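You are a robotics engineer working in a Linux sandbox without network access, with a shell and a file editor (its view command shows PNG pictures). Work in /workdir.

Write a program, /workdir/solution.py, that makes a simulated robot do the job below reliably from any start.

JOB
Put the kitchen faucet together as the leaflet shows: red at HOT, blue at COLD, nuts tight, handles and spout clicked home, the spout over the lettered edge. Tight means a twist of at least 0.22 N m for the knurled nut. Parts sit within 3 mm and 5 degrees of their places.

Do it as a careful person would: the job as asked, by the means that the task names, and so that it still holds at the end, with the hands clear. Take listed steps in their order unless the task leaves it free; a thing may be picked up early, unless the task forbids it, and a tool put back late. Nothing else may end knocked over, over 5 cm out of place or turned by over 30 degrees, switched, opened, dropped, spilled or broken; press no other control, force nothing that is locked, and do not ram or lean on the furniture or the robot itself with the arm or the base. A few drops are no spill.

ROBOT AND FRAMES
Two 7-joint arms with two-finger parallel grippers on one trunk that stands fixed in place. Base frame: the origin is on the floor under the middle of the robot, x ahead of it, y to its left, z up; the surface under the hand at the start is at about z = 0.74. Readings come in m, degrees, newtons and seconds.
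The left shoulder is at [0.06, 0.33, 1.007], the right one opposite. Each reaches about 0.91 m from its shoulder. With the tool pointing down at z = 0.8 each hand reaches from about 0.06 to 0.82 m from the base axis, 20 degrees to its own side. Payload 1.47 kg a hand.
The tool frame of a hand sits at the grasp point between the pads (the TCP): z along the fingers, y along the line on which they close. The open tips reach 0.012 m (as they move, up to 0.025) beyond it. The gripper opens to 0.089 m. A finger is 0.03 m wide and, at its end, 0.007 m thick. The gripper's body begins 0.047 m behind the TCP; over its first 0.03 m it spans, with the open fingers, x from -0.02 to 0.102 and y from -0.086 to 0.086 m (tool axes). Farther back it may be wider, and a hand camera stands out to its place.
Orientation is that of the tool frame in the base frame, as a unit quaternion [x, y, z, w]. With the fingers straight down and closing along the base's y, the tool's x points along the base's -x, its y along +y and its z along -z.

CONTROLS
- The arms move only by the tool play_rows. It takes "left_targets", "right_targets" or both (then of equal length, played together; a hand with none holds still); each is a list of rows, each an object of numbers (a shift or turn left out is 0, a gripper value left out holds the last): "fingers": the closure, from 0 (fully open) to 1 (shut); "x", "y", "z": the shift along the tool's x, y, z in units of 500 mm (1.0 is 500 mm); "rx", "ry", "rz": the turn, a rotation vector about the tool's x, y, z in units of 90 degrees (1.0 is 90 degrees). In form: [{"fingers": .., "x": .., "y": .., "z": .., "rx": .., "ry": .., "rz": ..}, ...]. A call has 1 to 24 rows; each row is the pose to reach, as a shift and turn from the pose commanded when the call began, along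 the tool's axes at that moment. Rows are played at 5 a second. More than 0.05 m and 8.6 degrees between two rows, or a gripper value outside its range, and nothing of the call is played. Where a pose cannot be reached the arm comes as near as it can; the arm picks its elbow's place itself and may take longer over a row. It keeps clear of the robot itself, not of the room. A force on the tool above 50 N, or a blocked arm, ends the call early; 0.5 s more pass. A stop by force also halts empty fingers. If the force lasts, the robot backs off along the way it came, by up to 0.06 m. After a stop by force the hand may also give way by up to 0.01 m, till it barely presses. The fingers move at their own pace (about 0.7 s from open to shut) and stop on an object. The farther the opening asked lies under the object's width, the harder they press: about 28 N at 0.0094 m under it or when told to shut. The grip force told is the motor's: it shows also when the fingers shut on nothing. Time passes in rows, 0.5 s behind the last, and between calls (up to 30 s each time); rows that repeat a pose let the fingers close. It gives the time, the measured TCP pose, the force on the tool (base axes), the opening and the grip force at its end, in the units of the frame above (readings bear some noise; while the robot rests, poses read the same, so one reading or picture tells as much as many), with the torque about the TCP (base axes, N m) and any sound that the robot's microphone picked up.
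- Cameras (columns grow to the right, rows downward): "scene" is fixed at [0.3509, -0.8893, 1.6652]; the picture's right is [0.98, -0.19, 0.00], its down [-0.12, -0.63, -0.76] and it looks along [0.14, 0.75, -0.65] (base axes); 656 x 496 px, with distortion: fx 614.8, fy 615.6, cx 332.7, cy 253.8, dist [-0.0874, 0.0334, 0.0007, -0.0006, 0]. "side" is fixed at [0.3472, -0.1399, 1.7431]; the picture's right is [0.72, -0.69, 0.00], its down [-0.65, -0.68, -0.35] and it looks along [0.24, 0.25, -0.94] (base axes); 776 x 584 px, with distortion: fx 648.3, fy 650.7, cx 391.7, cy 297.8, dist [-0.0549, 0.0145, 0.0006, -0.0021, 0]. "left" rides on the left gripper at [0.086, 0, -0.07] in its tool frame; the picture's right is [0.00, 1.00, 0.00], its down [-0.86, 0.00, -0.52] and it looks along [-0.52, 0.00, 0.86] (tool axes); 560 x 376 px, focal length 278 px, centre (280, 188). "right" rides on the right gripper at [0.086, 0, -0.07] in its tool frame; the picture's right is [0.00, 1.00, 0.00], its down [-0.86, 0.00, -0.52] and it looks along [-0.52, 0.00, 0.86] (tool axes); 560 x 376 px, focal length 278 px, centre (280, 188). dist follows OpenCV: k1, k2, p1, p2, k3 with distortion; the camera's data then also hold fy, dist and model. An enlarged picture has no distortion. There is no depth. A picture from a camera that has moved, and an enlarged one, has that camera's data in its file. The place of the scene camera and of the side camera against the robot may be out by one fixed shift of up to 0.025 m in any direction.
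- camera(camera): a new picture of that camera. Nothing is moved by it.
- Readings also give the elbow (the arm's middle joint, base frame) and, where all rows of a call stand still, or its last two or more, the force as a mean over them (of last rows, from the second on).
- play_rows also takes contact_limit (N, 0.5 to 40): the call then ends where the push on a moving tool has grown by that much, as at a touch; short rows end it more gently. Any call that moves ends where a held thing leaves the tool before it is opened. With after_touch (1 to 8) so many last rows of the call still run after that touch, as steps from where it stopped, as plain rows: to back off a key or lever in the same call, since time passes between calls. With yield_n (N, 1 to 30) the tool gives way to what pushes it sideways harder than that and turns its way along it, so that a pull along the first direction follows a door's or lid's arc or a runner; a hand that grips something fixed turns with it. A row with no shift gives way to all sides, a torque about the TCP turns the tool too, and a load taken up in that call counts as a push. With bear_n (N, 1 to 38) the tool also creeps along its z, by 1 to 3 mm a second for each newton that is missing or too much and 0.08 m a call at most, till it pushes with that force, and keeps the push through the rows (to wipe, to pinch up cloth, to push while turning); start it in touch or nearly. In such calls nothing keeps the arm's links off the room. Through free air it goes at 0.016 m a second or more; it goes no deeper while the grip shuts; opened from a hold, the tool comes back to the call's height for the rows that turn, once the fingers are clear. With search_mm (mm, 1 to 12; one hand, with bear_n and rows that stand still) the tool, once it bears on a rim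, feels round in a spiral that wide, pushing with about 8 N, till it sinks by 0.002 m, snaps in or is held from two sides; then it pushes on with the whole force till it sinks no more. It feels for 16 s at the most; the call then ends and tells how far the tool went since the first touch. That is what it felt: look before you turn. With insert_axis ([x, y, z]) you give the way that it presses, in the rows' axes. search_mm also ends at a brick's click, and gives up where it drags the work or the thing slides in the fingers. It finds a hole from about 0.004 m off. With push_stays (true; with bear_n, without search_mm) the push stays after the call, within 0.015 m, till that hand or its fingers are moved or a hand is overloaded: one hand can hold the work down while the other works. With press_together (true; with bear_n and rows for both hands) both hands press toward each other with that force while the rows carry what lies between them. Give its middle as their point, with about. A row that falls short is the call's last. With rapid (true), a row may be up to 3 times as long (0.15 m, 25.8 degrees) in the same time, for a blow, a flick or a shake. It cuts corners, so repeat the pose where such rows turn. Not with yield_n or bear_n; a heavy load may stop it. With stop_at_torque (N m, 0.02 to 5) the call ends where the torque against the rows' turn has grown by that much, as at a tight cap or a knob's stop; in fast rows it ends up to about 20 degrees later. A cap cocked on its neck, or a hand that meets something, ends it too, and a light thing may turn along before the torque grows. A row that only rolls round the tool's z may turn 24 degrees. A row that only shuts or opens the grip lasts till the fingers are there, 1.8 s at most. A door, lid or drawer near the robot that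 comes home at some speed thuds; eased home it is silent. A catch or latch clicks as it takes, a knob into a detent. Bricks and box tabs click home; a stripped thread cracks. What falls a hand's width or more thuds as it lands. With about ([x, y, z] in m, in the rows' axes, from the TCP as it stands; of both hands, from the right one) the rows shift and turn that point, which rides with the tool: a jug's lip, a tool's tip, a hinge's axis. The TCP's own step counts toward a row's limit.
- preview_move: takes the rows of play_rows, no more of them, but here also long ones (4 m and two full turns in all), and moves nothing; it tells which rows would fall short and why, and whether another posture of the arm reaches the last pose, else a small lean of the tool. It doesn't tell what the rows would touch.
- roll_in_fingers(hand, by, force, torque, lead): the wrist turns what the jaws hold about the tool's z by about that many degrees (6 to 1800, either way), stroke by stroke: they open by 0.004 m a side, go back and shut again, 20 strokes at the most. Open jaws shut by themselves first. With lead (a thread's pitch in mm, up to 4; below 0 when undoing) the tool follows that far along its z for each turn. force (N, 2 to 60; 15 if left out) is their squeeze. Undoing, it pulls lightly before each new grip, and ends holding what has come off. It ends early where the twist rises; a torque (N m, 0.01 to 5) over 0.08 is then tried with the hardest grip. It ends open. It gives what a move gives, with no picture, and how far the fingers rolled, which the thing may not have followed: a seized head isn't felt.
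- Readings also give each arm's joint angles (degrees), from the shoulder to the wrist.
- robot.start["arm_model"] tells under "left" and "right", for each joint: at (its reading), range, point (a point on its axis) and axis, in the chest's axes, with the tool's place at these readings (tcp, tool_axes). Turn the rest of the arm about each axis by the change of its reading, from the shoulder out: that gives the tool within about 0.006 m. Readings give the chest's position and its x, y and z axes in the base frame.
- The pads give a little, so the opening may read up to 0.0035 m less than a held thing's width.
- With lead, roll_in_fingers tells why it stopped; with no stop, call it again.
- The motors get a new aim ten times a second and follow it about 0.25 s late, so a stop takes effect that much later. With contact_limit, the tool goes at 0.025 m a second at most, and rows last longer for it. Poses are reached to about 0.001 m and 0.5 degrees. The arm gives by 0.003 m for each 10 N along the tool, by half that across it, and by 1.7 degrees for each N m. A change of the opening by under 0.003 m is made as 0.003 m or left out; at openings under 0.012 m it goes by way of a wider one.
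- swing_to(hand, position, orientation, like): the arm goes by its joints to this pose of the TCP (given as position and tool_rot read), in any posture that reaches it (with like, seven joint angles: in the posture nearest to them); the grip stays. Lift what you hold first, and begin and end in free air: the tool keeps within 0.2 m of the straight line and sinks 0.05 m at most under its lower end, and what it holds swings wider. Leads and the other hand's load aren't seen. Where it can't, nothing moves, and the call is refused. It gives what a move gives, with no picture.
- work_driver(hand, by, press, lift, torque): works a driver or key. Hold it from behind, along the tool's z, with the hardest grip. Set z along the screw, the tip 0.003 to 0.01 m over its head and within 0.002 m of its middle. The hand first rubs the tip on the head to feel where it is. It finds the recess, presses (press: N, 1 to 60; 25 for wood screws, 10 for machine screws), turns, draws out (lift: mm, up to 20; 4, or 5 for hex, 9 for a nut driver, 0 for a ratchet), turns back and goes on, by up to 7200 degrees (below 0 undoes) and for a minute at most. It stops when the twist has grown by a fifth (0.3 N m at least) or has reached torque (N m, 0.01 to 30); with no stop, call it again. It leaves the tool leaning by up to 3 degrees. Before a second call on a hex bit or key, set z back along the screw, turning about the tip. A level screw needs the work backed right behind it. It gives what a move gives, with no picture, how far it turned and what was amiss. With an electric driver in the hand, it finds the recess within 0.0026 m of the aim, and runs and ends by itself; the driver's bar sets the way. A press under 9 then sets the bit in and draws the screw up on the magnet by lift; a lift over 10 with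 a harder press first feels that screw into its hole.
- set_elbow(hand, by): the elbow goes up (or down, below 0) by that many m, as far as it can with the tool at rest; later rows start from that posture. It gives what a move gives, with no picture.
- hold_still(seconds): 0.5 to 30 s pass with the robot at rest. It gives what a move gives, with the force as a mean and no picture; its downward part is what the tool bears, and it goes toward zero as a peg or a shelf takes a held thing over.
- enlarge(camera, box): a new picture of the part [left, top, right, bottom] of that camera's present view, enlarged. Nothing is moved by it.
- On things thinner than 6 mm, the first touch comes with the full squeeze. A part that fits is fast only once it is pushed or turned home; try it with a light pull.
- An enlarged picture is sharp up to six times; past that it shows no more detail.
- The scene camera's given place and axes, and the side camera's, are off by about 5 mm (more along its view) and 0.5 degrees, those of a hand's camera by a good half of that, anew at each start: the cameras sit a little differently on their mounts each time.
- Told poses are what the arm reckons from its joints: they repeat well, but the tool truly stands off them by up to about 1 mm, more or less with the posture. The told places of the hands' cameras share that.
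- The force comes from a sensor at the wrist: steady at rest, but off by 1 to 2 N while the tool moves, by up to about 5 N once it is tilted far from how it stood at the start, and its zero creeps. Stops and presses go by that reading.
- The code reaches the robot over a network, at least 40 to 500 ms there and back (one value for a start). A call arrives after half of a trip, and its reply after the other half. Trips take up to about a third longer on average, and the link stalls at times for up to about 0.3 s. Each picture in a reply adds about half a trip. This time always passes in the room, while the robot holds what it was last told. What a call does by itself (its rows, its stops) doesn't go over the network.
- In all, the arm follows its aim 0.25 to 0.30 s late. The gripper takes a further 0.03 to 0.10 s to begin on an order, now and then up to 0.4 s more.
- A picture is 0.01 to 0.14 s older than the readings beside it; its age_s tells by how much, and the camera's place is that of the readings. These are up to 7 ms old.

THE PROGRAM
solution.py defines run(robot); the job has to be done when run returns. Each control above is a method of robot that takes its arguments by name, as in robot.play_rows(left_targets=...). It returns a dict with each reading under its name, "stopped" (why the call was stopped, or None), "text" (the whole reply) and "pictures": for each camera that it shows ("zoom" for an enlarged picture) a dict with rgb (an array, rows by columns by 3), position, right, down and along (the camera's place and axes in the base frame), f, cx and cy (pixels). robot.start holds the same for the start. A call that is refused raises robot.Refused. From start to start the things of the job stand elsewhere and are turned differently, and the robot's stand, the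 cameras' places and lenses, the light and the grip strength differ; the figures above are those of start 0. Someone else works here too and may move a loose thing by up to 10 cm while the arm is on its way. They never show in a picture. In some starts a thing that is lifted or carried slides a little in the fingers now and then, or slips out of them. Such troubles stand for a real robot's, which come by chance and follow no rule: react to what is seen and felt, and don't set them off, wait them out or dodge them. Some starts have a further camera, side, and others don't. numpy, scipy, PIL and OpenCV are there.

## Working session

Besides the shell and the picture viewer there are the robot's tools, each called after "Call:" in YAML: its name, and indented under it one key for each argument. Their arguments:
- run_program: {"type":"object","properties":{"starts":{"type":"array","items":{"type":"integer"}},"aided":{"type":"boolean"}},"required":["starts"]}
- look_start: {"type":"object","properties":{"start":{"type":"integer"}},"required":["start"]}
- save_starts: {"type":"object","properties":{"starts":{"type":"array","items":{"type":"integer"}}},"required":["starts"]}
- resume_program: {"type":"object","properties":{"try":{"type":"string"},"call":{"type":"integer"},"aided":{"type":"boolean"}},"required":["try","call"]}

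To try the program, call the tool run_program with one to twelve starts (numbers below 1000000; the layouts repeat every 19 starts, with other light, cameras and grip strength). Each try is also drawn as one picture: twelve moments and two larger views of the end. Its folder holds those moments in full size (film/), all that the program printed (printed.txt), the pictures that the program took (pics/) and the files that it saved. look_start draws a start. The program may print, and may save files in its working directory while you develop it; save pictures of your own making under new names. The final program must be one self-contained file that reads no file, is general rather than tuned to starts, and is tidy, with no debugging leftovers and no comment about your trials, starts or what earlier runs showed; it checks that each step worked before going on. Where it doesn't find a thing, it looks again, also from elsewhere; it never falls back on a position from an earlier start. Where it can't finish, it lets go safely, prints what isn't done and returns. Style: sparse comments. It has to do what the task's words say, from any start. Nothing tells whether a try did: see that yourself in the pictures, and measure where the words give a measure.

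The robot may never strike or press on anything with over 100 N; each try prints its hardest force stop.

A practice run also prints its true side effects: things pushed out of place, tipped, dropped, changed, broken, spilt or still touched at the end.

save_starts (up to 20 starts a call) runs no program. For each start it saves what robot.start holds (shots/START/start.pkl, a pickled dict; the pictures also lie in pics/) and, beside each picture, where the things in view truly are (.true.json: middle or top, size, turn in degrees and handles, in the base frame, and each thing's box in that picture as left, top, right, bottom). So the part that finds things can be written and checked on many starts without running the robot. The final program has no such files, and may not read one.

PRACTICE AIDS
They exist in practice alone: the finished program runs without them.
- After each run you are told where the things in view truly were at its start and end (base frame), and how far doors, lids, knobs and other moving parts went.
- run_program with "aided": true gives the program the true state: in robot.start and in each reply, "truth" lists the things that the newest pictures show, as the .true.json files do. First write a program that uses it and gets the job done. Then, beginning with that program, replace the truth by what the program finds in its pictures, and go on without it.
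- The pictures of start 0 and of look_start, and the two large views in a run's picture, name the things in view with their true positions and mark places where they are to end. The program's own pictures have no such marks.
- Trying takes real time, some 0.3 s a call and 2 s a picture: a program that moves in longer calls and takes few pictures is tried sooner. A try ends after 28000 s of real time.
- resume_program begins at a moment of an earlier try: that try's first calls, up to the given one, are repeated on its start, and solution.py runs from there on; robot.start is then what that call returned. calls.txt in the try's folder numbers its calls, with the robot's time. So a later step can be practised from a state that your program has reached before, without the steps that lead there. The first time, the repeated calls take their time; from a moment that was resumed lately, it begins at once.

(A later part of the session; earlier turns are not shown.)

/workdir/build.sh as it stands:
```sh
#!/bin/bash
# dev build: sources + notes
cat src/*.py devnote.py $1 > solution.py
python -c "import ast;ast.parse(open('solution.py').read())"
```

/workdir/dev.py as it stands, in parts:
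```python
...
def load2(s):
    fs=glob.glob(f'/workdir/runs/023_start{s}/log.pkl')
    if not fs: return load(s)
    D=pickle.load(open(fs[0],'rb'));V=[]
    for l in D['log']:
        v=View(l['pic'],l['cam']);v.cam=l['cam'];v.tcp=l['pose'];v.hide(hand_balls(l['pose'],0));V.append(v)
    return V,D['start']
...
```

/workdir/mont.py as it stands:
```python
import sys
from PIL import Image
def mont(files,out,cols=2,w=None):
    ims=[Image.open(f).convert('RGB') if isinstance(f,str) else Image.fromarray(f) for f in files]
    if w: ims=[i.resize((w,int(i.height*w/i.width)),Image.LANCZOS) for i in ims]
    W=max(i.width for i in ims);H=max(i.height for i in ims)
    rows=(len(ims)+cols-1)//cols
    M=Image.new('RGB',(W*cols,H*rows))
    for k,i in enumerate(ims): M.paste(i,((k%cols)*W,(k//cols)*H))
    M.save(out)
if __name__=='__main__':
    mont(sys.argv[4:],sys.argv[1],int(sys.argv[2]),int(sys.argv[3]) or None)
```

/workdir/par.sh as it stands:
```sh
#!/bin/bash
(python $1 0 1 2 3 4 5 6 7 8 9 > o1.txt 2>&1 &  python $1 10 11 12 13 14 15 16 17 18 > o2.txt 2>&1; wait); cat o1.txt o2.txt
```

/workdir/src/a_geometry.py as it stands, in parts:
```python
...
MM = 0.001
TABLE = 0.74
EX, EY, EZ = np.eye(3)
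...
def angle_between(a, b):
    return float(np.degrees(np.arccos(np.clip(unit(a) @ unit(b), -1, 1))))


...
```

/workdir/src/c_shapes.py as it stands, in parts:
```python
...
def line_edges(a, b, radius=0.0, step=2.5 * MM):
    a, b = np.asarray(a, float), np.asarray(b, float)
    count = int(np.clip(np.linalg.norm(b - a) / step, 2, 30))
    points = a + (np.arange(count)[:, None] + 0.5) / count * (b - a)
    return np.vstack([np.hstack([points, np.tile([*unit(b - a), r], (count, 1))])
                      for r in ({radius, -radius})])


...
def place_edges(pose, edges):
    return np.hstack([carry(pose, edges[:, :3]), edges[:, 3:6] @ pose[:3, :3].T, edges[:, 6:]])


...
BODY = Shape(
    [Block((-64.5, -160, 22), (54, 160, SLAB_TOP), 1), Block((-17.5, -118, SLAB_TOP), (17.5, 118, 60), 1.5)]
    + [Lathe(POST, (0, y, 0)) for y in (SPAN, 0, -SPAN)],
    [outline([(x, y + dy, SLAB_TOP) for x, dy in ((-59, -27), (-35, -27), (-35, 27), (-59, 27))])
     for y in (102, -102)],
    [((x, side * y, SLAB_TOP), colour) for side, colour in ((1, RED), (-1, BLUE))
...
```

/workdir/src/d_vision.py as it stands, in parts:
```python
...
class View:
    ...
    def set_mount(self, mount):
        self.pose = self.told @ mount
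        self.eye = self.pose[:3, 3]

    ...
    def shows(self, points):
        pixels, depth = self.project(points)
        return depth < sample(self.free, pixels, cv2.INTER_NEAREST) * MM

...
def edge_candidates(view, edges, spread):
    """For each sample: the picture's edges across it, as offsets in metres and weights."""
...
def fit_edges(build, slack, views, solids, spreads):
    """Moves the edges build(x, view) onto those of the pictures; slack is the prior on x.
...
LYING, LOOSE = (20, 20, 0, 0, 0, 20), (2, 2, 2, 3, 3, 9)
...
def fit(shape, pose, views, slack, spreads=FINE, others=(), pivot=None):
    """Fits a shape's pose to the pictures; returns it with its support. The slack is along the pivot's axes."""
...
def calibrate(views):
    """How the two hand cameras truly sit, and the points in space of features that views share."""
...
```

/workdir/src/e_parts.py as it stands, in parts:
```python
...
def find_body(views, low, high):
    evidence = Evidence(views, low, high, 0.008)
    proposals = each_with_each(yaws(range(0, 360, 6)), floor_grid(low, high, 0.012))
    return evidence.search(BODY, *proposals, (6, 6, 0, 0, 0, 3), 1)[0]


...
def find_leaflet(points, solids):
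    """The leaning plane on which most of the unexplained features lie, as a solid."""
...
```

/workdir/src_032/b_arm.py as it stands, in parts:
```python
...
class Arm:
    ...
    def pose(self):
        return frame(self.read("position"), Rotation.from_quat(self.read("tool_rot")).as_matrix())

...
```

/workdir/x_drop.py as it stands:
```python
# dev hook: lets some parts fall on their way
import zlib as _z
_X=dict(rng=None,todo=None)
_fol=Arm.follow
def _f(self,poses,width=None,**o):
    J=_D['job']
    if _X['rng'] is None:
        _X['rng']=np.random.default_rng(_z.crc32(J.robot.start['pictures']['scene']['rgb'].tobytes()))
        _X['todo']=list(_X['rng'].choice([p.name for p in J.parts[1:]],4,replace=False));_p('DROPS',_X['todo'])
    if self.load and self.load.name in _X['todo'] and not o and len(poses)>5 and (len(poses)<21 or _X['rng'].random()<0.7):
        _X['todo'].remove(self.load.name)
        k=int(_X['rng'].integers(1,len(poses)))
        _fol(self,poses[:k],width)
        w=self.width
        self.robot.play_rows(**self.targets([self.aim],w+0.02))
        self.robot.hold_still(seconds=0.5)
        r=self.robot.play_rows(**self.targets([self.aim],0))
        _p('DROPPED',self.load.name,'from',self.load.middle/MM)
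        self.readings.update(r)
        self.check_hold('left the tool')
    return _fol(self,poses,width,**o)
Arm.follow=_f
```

View /workdir/start0/pics/000_scene.png

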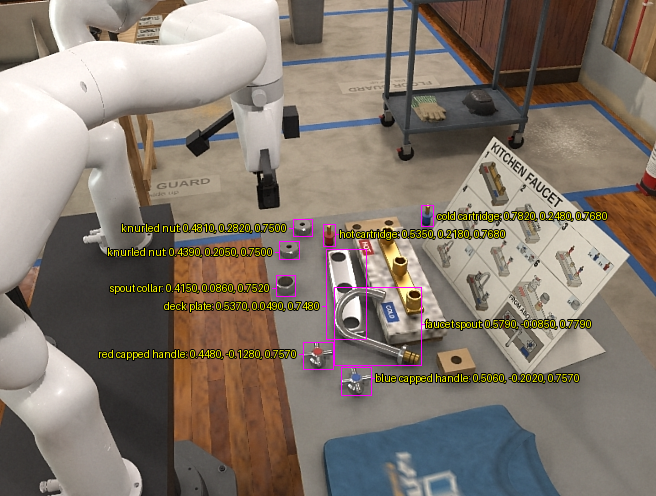

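```bash
cd /workdir; cat dev.py; cat > t51.py <<'E'
from dev import *
for s in map(int,sys.argv[1:]):
    V,st=load2(s)
    M,pts=calibrate(V)
    for v in V: v.set_mount(M[v.hand])
    lo,hi=np.array([0.35,-0.45,TABLE]),np.array([0.95,0.45,TABLE+0.1])
    B,su=fit(BODY,find_body(V,lo,hi),V,LYING,(5,4,3,2,1.2))
    (sh,pose),=find_leaflet(pts,[(BODY,B)])
    l,r=sh.low[0]/MM+35,sh.high[0]/MM-35
    out=[]
    for x0,sg in ((l,-1),(r,1)):
        sc=[]
        for d in range(-10,50,2):
            e=place_edges(pose,line_edges(np.array([x0+sg*d,5,0])*MM,np.array([x0+sg*d,200,0])*MM))
            x,su=fit_edges(lambda x,v:e,[],V,lambda x,v:[],(1.2,)) if 0 else (0,0)
            tot=n=0
            for v in V:
                seen=v.shows(e[:,:3])
                if seen.sum()<8: continue
                _,_,off,w=edge_candidates(v,e[seen],1.2*MM)
                tot+=(w*np.exp(-0.5*(off/1.2/MM)**2)).max(1).sum();n+=seen.sum()
            sc.append(tot/(n+1))
        k=int(np.argmax(sc));out.append((k*2-10,round(sc[k],2)))
    print(s,'l %.0f r %.0f width %.0f'%(l,r,r-l),out,'true width',round(r-l+out[0][0]+out[1][0]),'lean',angle_between(pose[:3,1],EZ).__round__(1),flush=True)
E
./par.sh t51.py
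```

```text
import os
os.environ["OMP_NUM_THREADS"]=os.environ["OPENBLAS_NUM_THREADS"]="1"
import glob,pickle,time,json,sys
for f in sorted(glob.glob('/workdir/src/*.py')): exec(compile(open(f).read(),f,'exec'))
from mont import mont
np.set_printoptions(precision=4,suppress=True,linewidth=160)
def overlay(view,solids,around=None,size=0.05,out=460,others=()):
    if around is None: im=view.rgb.copy(); k=1;o=np.zeros(2)
    else:
        uv,d=view.project(np.array(around)); h=size*view.f/d; k=out/2/h; o=uv-h
        im=cv2.warpAffine(view.rgb,np.array([[k,0,-k*o[0]],[0,k,-k*o[1]]]),(out,out),flags=cv2.INTER_CUBIC)
    for sh,pose in solids:
        e=place_edges(pose,sh.edges);P=view.contour(e);s=in_sight(view,P,list(solids)+list(others))
        for u in (view.project(P[s])[0]-o)*k: cv2.circle(im,tuple(np.round(u*16).astype(int)),16,(0,255,0),-1,cv2.LINE_AA,4)
    return im
def fingers0(pose,w):
    return [carry(pose,Block((-18,s*(w/2/MM-2),-45),(18,s*(w/2/MM+22),tip_reach(w)/MM+2)).corners) for s in(1,-1)]
def old_views():
    L=pickle.load(open('/workdir/runs/004_start0/log.pkl','rb'));cal=pickle.load(open('/workdir/cal0.pkl','rb'))
    V={}
    for i,l in enumerate(L):
        if l['cam'] in cal:
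            x=cal[l['cam']];v=View(l['pic'],l['cam'],frame(x[:3]*MM,turn(x[3:])));v.tag=l['tag'];v.cam=l['cam'];v.hide(hand_balls(frame(*l['pose']),OPEN));V[i]=v
    return V
def load(s):
    f=glob.glob(f'/workdir/runs/00[567]_start{s}/log.pkl')[0]
    D=pickle.load(open(f,'rb'));V=[]
    for l in D['log']:
        v=View(l['pic'],l['cam']);v.cam=l['cam'];v.tcp=l['pose'];v.hide(hand_balls(l['pose'],l['width']));V.append(v)
    return V,D['start']
import copy
def fit_dims(make,dims,groups,spreads=(1.5,1,0.7,0.5,0.4),fixed=(),free=LOOSE,perview=False,rounds=1):
    """groups: list of (pose, views). returns dims, poses"""
    dims={k:v+1e-3*np.sin(i+1) for i,(k,v) in enumerate(dims.items())}
    keys=[k for k in dims if k not in fixed]
    poses=[g[0] for g in groups]
    for sp in list(spreads)+[spreads[-1]]*rounds:
        sh=make(**dims); E0=sh.edges
        dE=[]
        for k in keys:
            e=make(**{**dims,k:dims[k]+1e-5}).edges; dE.append((e-E0)/1e-5)
        dE=np.array(dE); W=[]
        for i,(p0,vs) in enumerate(groups):
            poses[i],s=fit(sh,poses[i],vs,free,(sp,))
            for v in vs:
                pv=fit(sh,poses[i],[v],(9,9,9,0,0,0),(max(sp,0.8),sp))[0] if perview else poses[i]
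                if gap(pv,poses[i])[0]>0.003: pv=poses[i]
                w=copy.copy(v); w.pose=inverse(pv)@v.pose; w.eye=w.pose[:3,3]; W.append(w)
        def build(x,_):
            T=frame(x[len(keys):]*MM)
            return place_edges(T,E0+np.tensordot(x[:len(keys)],dE,1))
        x,s=fit_edges(build,[3]*(len(keys)+3),W,lambda x,_:[(sh,np.eye(4))],(sp,))
        for k,d in zip(keys,x): dims[k]+=d
        poses=[p@frame(x[len(keys):]*MM) for p in poses]
    print({k:round(float(v),2) for k,v in dims.items()},round(s,3))
    return make(**dims),poses
cv2.setNumThreads(1)
def loadc(s):
    C={**pickle.load(open('/workdir/cal2_0.pkl','rb')),**pickle.load(open('/workdir/cal2_10.pkl','rb'))}
    V,st=load(s)
    for v in V: v.set_mount(C[s,v.cam])
    st['pts']=C[s,'pts']
    return V,st,C[s]
def load2(s):
    fs=glob.glob(f'/workdir/runs/023_start{s}/log.pkl')
    if not fs: return load(s)
    D=pickle.load(open(fs[0],'rb'));V=[]
    for l in D['log']:
        v=View(l['pic'],l['cam']);v.cam=l['cam'];v.tcp=l['pose'];v.hide(hand_balls(l['pose'],0));V.append(v)
    return V,D['start']
def world(s):
    V,st=load2(s);W=pickle.load(open(f'/workdir/v/world{s}.pkl','rb'));B=W['B']
    for v in V: v.set_mount(W['M'][v.hand])
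    l=W['leaf']
    fx=[(BODY,B),(HOLDER,B@frame([0.05,-0.225,0])),(RACK,B@frame([0,0.225,0])),(Shape([Block(l[0]/MM,l[1]/MM)]),l[2])]
    return V,st,W,fx
class FakeRobot: pass
def bench_of(s):
    st=pickle.load(open(f'/workdir/shots/{s}/start.pkl','rb'));W=pickle.load(open(f'/workdir/v/world{s}.pkl','rb'));B=W['B'];l=W['leaf']
    r=FakeRobot();r.start=st;b=Bench(r);b.body=B;b.holder=B@frame([0.05,-0.225,0]);b.rack=B@frame([0,0.225,0])
    b.fixed=[(BODY,B),(HOLDER,b.holder),(RACK,b.rack),(Shape([Block(l[0]/MM,l[1]/MM)]),l[2])];b.cloth=Balls(W['cloth'])
    for p,q in zip(b.parts,W['poses']): p.pose=q;p.lost=False
    b.map_table()
    return b
def note(*a): pass
def noted(run,n):
    D=pickle.load(open(glob.glob(f'/workdir/runs/{run}/n{n:03d}.pkl')[0],'rb'));V=[]
    for w in D['views']:
        v=View.__new__(View);w.pop('clear',None);v.__dict__.update(w);v.free=v.free if v.free.dtype==np.uint16 else (v.free.astype(np.float32)*1000).astype(np.uint16);V.append(v)
    for v in V: v.novel=np.ones_like(v.free,np.uint8)
    D['views']=V;P=make_parts();D['part']=[p for p in P if p.name==D['name']][0]
    D['others']=[(BODY,D['body']),(HOLDER,D['holder'])]+[(p.shape,q) for p,q in zip(P,D['poses']) if q is not None and p.name!=D['name']]
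    return D
def shown(D,pose=None):
    out=[]
    for v in D['views']:
        im=overlay(v,[(D['part'].shape,D['pose'] if pose is None else pose)],others=D['others'])
        im[v.clear==0]=im[v.clear==0]*0.7+np.array([60,0,0]);out.append(im)
    return out
0 l -163 r 217 width 380 [(4, np.float64(0.79)), (28, np.float64(0.87))] true width 412 lean 30.1
1 l -150 r 227 width 377 [(14, np.float64(0.85)), (22, np.float64(0.79))] true width 413 lean 29.8
2 l -224 r 155 width 378 [(12, np.float64(0.89)), (30, np.float64(0.83))] true width 420 lean 29.9
3 l -233 r 145 width 379 [(4, np.float64(0.87)), (28, np.float64(0.83))] true width 411 lean 30.7
4 l -178 r 203 width 382 [(20, np.float64(0.93)), (18, np.float64(0.88))] true width 420 lean 30.1
5 l -169 r 190 width 359 [(42, np.float64(0.59)), (10, np.float64(0.86))] true width 411 lean 29.9
6 l -182 r 192 width 374 [(12, np.float64(0.8)), (34, np.float64(0.72))] true width 420 lean 29.9
7 l -201 r 179 width 380 [(12, np.float64(0.87)), (28, np.float64(0.83))] true width 420 lean 29.7
8 l -199 r 180 width 379 [(4, np.float64(0.82)), (28, np.float64(0.78))] true width 411 lean 30.4
9 l -230 r 149 width 379 [(4, np.float64(0.88)), (20, np.float64(0.9))] true width 403 lean 30.1
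10 l -155 r 195 width 350 [(6, np.float64(0.77)), (-8, np.float64(0.41))] true width 348 lean 30.1
11 l -206 r 177 width 383 [(12, np.float64(0.85)), (26, np.float64(0.87))] true width 421 lean 29.9
12 l -199 r 184 width 383 [(12, np.float64(0.88)), (16, np.float64(0.86))] true width 411 lean 30.1
13 l -219 r 162 width 381 [(12, np.float64(0.92)), (18, np.float64(0.89))] true width 411 lean 30.3
14 l -198 r 195 width 393 [(2, np.float64(0.87)), (8, np.float64(0.84))] true width 403 lean 30.3
15 l -202 r 188 width 390 [(12, np.float64(0.82)), (18, np.float64(0.73))] true width 420 lean 29.8
16 l -206 r 132 width 338 [(46, np.float64(0.83)), (28, np.float64(0.95))] true width 412 lean 30.3
17 l -159 r 184 width 342 [(48, np.float64(0.76)), (28, np.float64(0.92))] true width 418 lean 30.0
18 l -205 r 185 width 390 [(14, np.float64(0.81)), (18, np.float64(0.9))] true width 422 lean 30.2
```

```bash
cd /workdir; ./par.sh t14.py; ./build.sh x_drop.py
```

```text
0 8 .32 4 100 y-.355 | 1.2 .6 .8 .9 1.1 1.1 1.3 1.0 1.0 t 6 20
1 8 .33 4 151 y-.340 | .8 .4 1.1 .5 .9 .7 .9 .7 1.0 t 4 22
2 8 .35 4 91 y-.355 | 1.7 1.4 1.6 2.2 1.7 1.4 1.7 1.6 1.6 t 5 22
3 12 .32 4 204 y-.340 | .9 1.0 .9 1.1 1.1 .1 .8 .3 1.5 t 7 22
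4 8 .36 4 120 y-.340 | .4 1.0 .6 .5 .6 1.0 .9 .9 1.3 t 5 20
5 8 .34 4 160 y-.340 | .7 1.1 .7 1.0 .8 .5 .9 .7 1.1 t 5 19
6 8 .33 4 80 y-.370 | .5 .4 .2 1.1 1.0 .6 1.2 1.2 1.9 t 5 19
7 12 .31 4 211 y-.340 | .1 .2 .3 .3 .3 .4 .4 1.0 1.4 t 6 22
8 8 .34 4 95 y-.370 | .6 .3 .6 .3 .8 .6 .6 .3 5.3 t 5 19
9 12 .32 4 207 y-.340 | .3 .7 1.5 .9 .4 .6 .2 .6 1.3 t 7 38
10 8 .35 4 152 y-.340 | 1.3 1.6 .9 1.7 1.0 1.9 1.5 1.4 1.6 t 5 21
11 8 .32 4 73 y-.370 | .6 1.1 .7 .4 1.2 .4 .6 .5 1.5 t 5 20
12 12 .31 4 204 y-.340 | .6 .2 1.3 .7 1.1 .6 .5 .6 .4 t 7 25
13 12 .32 4 222 y-.340 | 1.9 2.1 1.4 1.8 1.7 1.2 1.1 1.7 1.9 t 7 22
14 12 .33 4 203 y-.340 | 1.0 1.6 .9 1.2 .3 .5 .4 .5 .9 t 6 20
15 8 .34 4 147 y-.340 | .7 1.3 .5 .4 .9 .6 .6 .5 1.2 t 5 20
16 8 .34 4 160 y-.340 | .3 2.1 1.1 2.0 1.4 .6 1.2 1.6 13.5 t 5 22
17 8 .36 4 176 y-.340 | 1.0 .3 1.1 .7 .2 1.5 1.0 .7 1.4 t 6 21
18 8 .34 4 171 y-.340 | .6 1.0 1.7 1.1 1.6 .4 .2 1.0 1.5 t 5 21
```

Call:
run_program:
  starts: [79,81,82,83,84,85,86,87]
  aided: true

```text
start 79: the program ran to its end; ended at 3210 s after 1391 calls; force stops 0; side effects: none; picture: runs/034_start79/film.png
truly, at the start (base frame, m): deck plate middle [0.544, -0.071, 0.748], turned -79.0 degrees; hot cartridge middle [0.727, -0.069, 0.768], turned -24.0 degrees; cold cartridge middle [0.752, 0.054, 0.768], turned -63.0 degrees; spout collar middle [0.436, -0.186, 0.752], turned 142.0 degrees; knurled nut middle [0.432, 0.127, 0.75], turned 142.0 degrees; red capped handle middle [0.483, -0.27, 0.757], turned 135.0 degrees; knurled nut middle [0.446, 0.021, 0.75], turned 15.0 degrees; blue capped handle middle [0.572, -0.364, 0.757], turned 14.0 degrees; faucet spout middle [0.683, -0.342, 0.766], turned -89.0 degrees
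truly, at the end (base frame, m): deck plate middle [0.651, -0.12, 0.798], turned -90.0 degrees; hot cartridge middle [0.65, -0.018, 0.83], turned 35.0 degrees; cold cartridge middle [0.65, -0.222, 0.83], turned -62.0 degrees; spout collar middle [0.65, -0.12, 0.818], turned 42.0 degrees; knurled nut middle [0.65, -0.018, 0.827], turned 147.0 degrees; red capped handle middle [0.65, -0.018, 0.857], turned -180.0 degrees; knurled nut middle [0.65, -0.222, 0.827], turned 12.0 degrees; blue capped handle middle [0.65, -0.222, 0.857], turned -1.0 degrees; faucet spout middle [0.604, -0.12, 0.9], turned -90.0 degrees; folded blue t-shirt middle [0.611, -0.6, 0.769], turned -89.0 degrees; folded blue t-shirt middle [0.607, -0.598, 0.749], turned -91.0 degrees
the deck plate slipped out of the fingers
the hot cartridge slipped out of the fingers
the hot nut slipped out of the fingers
the cold nut is not where it was
the hot handle slipped out of the fingers
the hot handle slipped out of the fingers
the collar slipped out of the fingers
the collar slipped out of the fingers
the collar slipped out of the fingers
the faucet is together

start 81: the program ran to its end; ended at 2311 s after 1182 calls; force stops 0; side effects: none; picture: runs/034_start81/film.png
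truly, at the start (base frame, m): deck plate middle [0.523, -0.024, 0.748], turned -95.0 degrees; hot cartridge middle [0.75, -0.053, 0.768], turned -118.0 degrees; cold cartridge middle [0.734, 0.055, 0.768], turned 81.0 degrees; spout collar middle [0.537, 0.193, 0.752], turned -173.0 degrees; knurled nut middle [0.442, 0.204, 0.75], turned -135.0 degrees; red capped handle middle [0.433, -0.083, 0.757], turned 113.0 degrees; knurled nut middle [0.439, 0.061, 0.75], turned -37.0 degrees; blue capped handle middle [0.544, -0.21, 0.757], turned 61.0 degrees; faucet spout middle [0.668, -0.257, 0.755], turned -154.0 degrees
truly, at the end (base frame, m): deck plate middle [0.651, -0.021, 0.798], turned -90.0 degrees; hot cartridge middle [0.65, 0.082, 0.83], turned 8.0 degrees; cold cartridge middle [0.649, -0.122, 0.83], turned -106.0 degrees; spout collar middle [0.65, -0.02, 0.818], turned -168.0 degrees; knurled nut middle [0.65, -0.122, 0.827], turned -144.0 degrees; red capped handle middle [0.65, 0.082, 0.857], turned 0.0 degrees; knurled nut middle [0.65, 0.082, 0.827], turned -64.0 degrees; blue capped handle middle [0.649, -0.122, 0.857], turned 90.0 degrees; faucet spout middle [0.604, -0.02, 0.9], turned -90.0 degrees; folded blue t-shirt middle [0.611, -0.501, 0.769], turned -89.0 degrees; folded blue t-shirt middle [0.607, -0.498, 0.749], turned -91.0 degrees
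the hot cartridge slipped out of the fingers
the hot cartridge slipped out of the fingers
the cold cartridge slipped out of the fingers
the hot nut slipped out of the fingers
the hot handle slipped out of the fingers
the collar is not where it was
the faucet is together

start 82: the program ran to its end; ended at 859 s after 404 calls; force stops 0; side effects: none; picture: runs/034_start82/film.png
truly, at the start (base frame, m): deck plate middle [0.532, -0.042, 0.748], turned -83.0 degrees; hot cartridge middle [0.689, 0.117, 0.768], turned -150.0 degrees; cold cartridge middle [0.797, 0.134, 0.768], turned 89.0 degrees; spout collar middle [0.461, 0.161, 0.752], turned 165.0 degrees; knurled nut middle [0.542, 0.17, 0.75], turned -154.0 degrees; red capped handle middle [0.423, -0.059, 0.757], turned -173.0 degrees; knurled nut middle [0.444, 0.051, 0.75], turned 100.0 degrees; blue capped handle middle [0.501, -0.326, 0.757], turned -74.0 degrees; faucet spout middle [0.671, -0.32, 0.761], turned 48.0 degrees
truly, at the end (base frame, m): deck plate middle [0.65, -0.069, 0.798], turned -90.0 degrees; hot cartridge middle [0.654, 0.113, 0.754], turned 82.0 degrees; cold cartridge middle [0.797, 0.134, 0.768], turned 89.0 degrees; spout collar middle [0.461, 0.161, 0.752], turned 165.0 degrees; knurled nut middle [0.542, 0.17, 0.75], turned -154.0 degrees; red capped handle middle [0.423, -0.059, 0.757], turned -173.0 degrees; knurled nut middle [0.444, 0.051, 0.75], turned 100.0 degrees; blue capped handle middle [0.501, -0.326, 0.757], turned -74.0 degrees; faucet spout middle [0.652, -0.295, 0.837], turned -88.0 degrees; folded blue t-shirt middle [0.614, -0.553, 0.769], turned -91.0 degrees; folded blue t-shirt middle [0.607, -0.55, 0.749], turned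 -92.0 degrees
the hot cartridge slipped out of the fingers
the hot cartridge needs another look before it can be gripped
the hot cartridge needs another look before it can be gripped
the hot cartridge needs another look before it can be gripped
the hot cartridge cannot be gripped as it lies
not done: hot cartridge, cold cartridge, hot nut, cold nut, hot handle, cold handle, collar, spout

start 83: the program ran to its end; ended at 1424 s after 912 calls; force stops 0; side effects: fc nut1 on the floor; picture: runs/034_start83/film.png
truly, at the start (base frame, m): deck plate middle [0.52, -0.069, 0.748], turned -95.0 degrees; hot cartridge middle [0.576, 0.101, 0.768], turned 147.0 degrees; cold cartridge middle [0.739, -0.025, 0.768], turned 129.0 degrees; spout collar middle [0.452, -0.294, 0.752], turned 109.0 degrees; knurled nut middle [0.459, 0.162, 0.75], turned -49.0 degrees; red capped handle middle [0.431, -0.144, 0.757], turned -87.0 degrees; knurled nut middle [0.447, 0.01, 0.75], turned 178.0 degrees; blue capped handle middle [0.539, -0.304, 0.757], turned 169.0 degrees; faucet spout middle [0.618, -0.235, 0.782], turned -126.0 degrees
truly, at the end (base frame, m): deck plate middle [0.65, -0.071, 0.798], turned -90.0 degrees; hot cartridge middle [0.65, 0.031, 0.83], turned 144.0 degrees; cold cartridge middle [0.65, -0.173, 0.83], turned 125.0 degrees; spout collar middle [0.452, -0.294, 0.752], turned 109.0 degrees; knurled nut middle [0.65, 0.032, 0.827], turned -57.0 degrees; red capped handle middle [0.431, -0.144, 0.757], turned -87.0 degrees; knurled nut middle [-1.03, 0.061, 0.02], turned 85.0 degrees; blue capped handle middle [0.539, -0.304, 0.757], turned 169.0 degrees; faucet spout middle [0.742, -0.321, 0.836], turned 60.0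 degrees; folded blue t-shirt middle [0.611, -0.55, 0.769], turned -89.0 degrees; folded blue t-shirt middle [0.607, -0.548, 0.749], turned -91.0 degrees
the hot cartridge slipped out of the fingers
the cold nut slipped out of the fingers
the cold nut is nowhere to be seen
not done: cold nut, hot handle, cold handle, collar, spout

start 84: the program ran to its end; ended at 2171 s after 1304 calls; force stops 0; side effects: none; picture: runs/034_start84/film.png
truly, at the start (base frame, m): deck plate middle [0.537, -0.018, 0.748], turned -88.0 degrees; hot cartridge middle [0.798, 0.148, 0.768], turned 125.0 degrees; cold cartridge middle [0.75, 0.022, 0.768], turned 154.0 degrees; spout collar middle [0.425, -0.024, 0.752], turned -114.0 degrees; knurled nut middle [0.474, 0.182, 0.75], turned 23.0 degrees; red capped handle middle [0.435, -0.201, 0.757], turned 159.0 degrees; knurled nut middle [0.424, 0.063, 0.75], turned 23.0 degrees; blue capped handle middle [0.485, -0.299, 0.757], turned -86.0 degrees; faucet spout middle [0.639, -0.296, 0.755], turned -7.0 degrees
truly, at the end (base frame, m): deck plate middle [0.651, -0.071, 0.798], turned -90.0 degrees; hot cartridge middle [0.798, 0.148, 0.768], turned 125.0 degrees; cold cartridge middle [0.75, 0.022, 0.768], turned 154.0 degrees; spout collar middle [0.425, -0.024, 0.752], turned -114.0 degrees; knurled nut middle [0.474, 0.182, 0.75], turned 23.0 degrees; red capped handle middle [0.435, -0.201, 0.757], turned 159.0 degrees; knurled nut middle [0.424, 0.063, 0.75], turned 23.0 degrees; blue capped handle middle [0.485, -0.299, 0.757], turned -86.0 degrees; faucet spout middle [0.666, -0.33, 0.836], turned -44.0 degrees; folded blue t-shirt middle [0.611, -0.551, 0.769], turned -89.0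 degrees; folded blue t-shirt middle [0.607, -0.548, 0.749], turned -91.0 degrees
the spout slipped out of the fingers
the spout slipped out of the fingers
the deck plate slipped out of the fingers
the deck plate needs another look before it can be gripped
the deck plate needs another look before it can be gripped
the deck plate needs another look before it can be gripped
the deck plate cannot be gripped as it lies
not done: deck plate, hot cartridge, cold cartridge, hot nut, cold nut, hot handle, cold handle, collar, spout

start 85: the program ran to its end; ended at 1930 s after 962 calls; force stops 0; side effects: none; picture: runs/034_start85/film.png
truly, at the start (base frame, m): deck plate middle [0.529, -0.121, 0.748], turned -88.0 degrees; hot cartridge middle [0.734, -0.098, 0.768], turned -51.0 degrees; cold cartridge middle [0.74, 0.041, 0.768], turned 28.0 degrees; spout collar middle [0.422, -0.131, 0.752], turned -95.0 degrees; knurled nut middle [0.472, 0.075, 0.75], turned 38.0 degrees; red capped handle middle [0.44, -0.212, 0.757], turned -52.0 degrees; knurled nut middle [0.455, -0.053, 0.75], turned -169.0 degrees; blue capped handle middle [0.52, -0.303, 0.757], turned 4.0 degrees; faucet spout middle [0.697, -0.249, 0.789], turned 143.0 degrees
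truly, at the end (base frame, m): deck plate middle [0.651, -0.121, 0.798], turned -90.0 degrees; hot cartridge middle [0.65, -0.019, 0.83], turned -47.0 degrees; cold cartridge middle [0.65, -0.222, 0.83], turned -46.0 degrees; spout collar middle [0.651, -0.12, 0.818], turned -88.0 degrees; knurled nut middle [0.65, -0.222, 0.827], turned 42.0 degrees; red capped handle middle [0.65, -0.019, 0.857], turned -90.0 degrees; knurled nut middle [0.65, -0.018, 0.827], turned -173.0 degrees; blue capped handle middle [0.65, -0.222, 0.857], turned -2.0 degrees; faucet spout middle [0.604, -0.12, 0.9], turned -90.0 degrees; folded blue t-shirt middle [0.611, -0.6, 0.769], turned -89.0 degrees; folded blue t-shirt middle [0.607, -0.598, 0.749], turned -91.0 degrees
the cold cartridge slipped out of the fingers
the collar slipped out of the fingers
the collar is not where it was
the faucet is together

start 86: the program ran to its end; ended at 598 s after 309 calls; force stops 0; side effects: none; picture: runs/034_start86/film.png
truly, at the start (base frame, m): deck plate middle [0.581, 0.118, 0.748], turned -82.0 degrees; hot cartridge middle [0.689, 0.26, 0.768], turned -108.0 degrees; cold cartridge middle [0.779, 0.057, 0.768], turned 50.0 degrees; spout collar middle [0.488, 0.044, 0.752], turned -43.0 degrees; knurled nut middle [0.475, 0.238, 0.75], turned 64.0 degrees; red capped handle middle [0.476, -0.155, 0.757], turned 133.0 degrees; knurled nut middle [0.475, 0.12, 0.75], turned -115.0 degrees; blue capped handle middle [0.573, -0.133, 0.757], turned -162.0 degrees; faucet spout middle [0.608, -0.049, 0.763], turned 39.0 degrees
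truly, at the end (base frame, m): deck plate middle [0.581, 0.119, 0.748], turned -82.0 degrees; hot cartridge middle [0.689, 0.26, 0.768], turned -108.0 degrees; cold cartridge middle [0.779, 0.057, 0.768], turned 50.0 degrees; spout collar middle [0.488, 0.044, 0.752], turned -43.0 degrees; knurled nut middle [0.475, 0.238, 0.75], turned 64.0 degrees; red capped handle middle [0.476, -0.155, 0.757], turned 133.0 degrees; knurled nut middle [0.475, 0.12, 0.75], turned -115.0 degrees; blue capped handle middle [0.565, -0.152, 0.757], turned -176.0 degrees; faucet spout middle [0.718, -0.182, 0.836], turned -41.0 degrees
the spout slipped out of the fingers
no clear way for the right hand
no clear way for the right hand
no clear way for the right hand
no clear way for the right hand
no clear way for the right hand
no clear way for the right hand
no clear way for the right hand
no clear way for the right hand
no clear way for the right hand
no clear way for the right hand
no clear way for the right hand
no clear way for the right hand
no clear way for the right hand
no clear way for the right hand
no clear way for the right hand
no clear way for the right hand
the deck plate would not go on
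not done: deck plate, hot cartridge, cold cartridge, hot nut, cold nut, hot handle, cold handle, collar, spout

start 87: the program ran to its end; ended at 1720 s after 989 calls; force stops 0; side effects: none; picture: runs/034_start87/film.png
truly, at the start (base frame, m): deck plate middle [0.519, 0.003, 0.748], turned -88.0 degrees; hot cartridge middle [0.505, 0.218, 0.768], turned 51.0 degrees; cold cartridge middle [0.42, 0.147, 0.768], turned 90.0 degrees; spout collar middle [0.417, -0.025, 0.752], turned -88.0 degrees; knurled nut middle [0.435, 0.239, 0.75], turned 175.0 degrees; red capped handle middle [0.415, -0.102, 0.757], turned -29.0 degrees; knurled nut middle [0.419, 0.078, 0.75], turned -64.0 degrees; blue capped handle middle [0.463, -0.262, 0.757], turned 148.0 degrees; faucet spout middle [0.6, -0.276, 0.755], turned -148.0 degrees
truly, at the end (base frame, m): deck plate middle [0.65, -0.02, 0.798], turned -90.0 degrees; hot cartridge middle [0.65, 0.082, 0.83], turned 58.0 degrees; cold cartridge middle [0.65, -0.122, 0.83], turned 126.0 degrees; spout collar middle [0.65, -0.02, 0.818], turned -92.0 degrees; knurled nut middle [0.65, 0.082, 0.827], turned 173.0 degrees; red capped handle middle [0.65, 0.082, 0.857], turned -2.0 degrees; knurled nut middle [0.65, -0.122, 0.827], turned -76.0 degrees; blue capped handle middle [0.65, -0.122, 0.857], turned -90.0 degrees; faucet spout middle [0.605, -0.021, 0.9], turned -89.0 degrees; folded blue t-shirt middle [0.612, -0.504, 0.769], turned -89.0 degrees; folded blue t-shirt middle [0.607, -0.498, 0.749], turned -91.0 degrees
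the cold cartridge slipped out of the fingers
the cold nut slipped out of the fingers
the cold handle slipped out of the fingers
the cold handle slipped out of the fingers
the faucet is together
```

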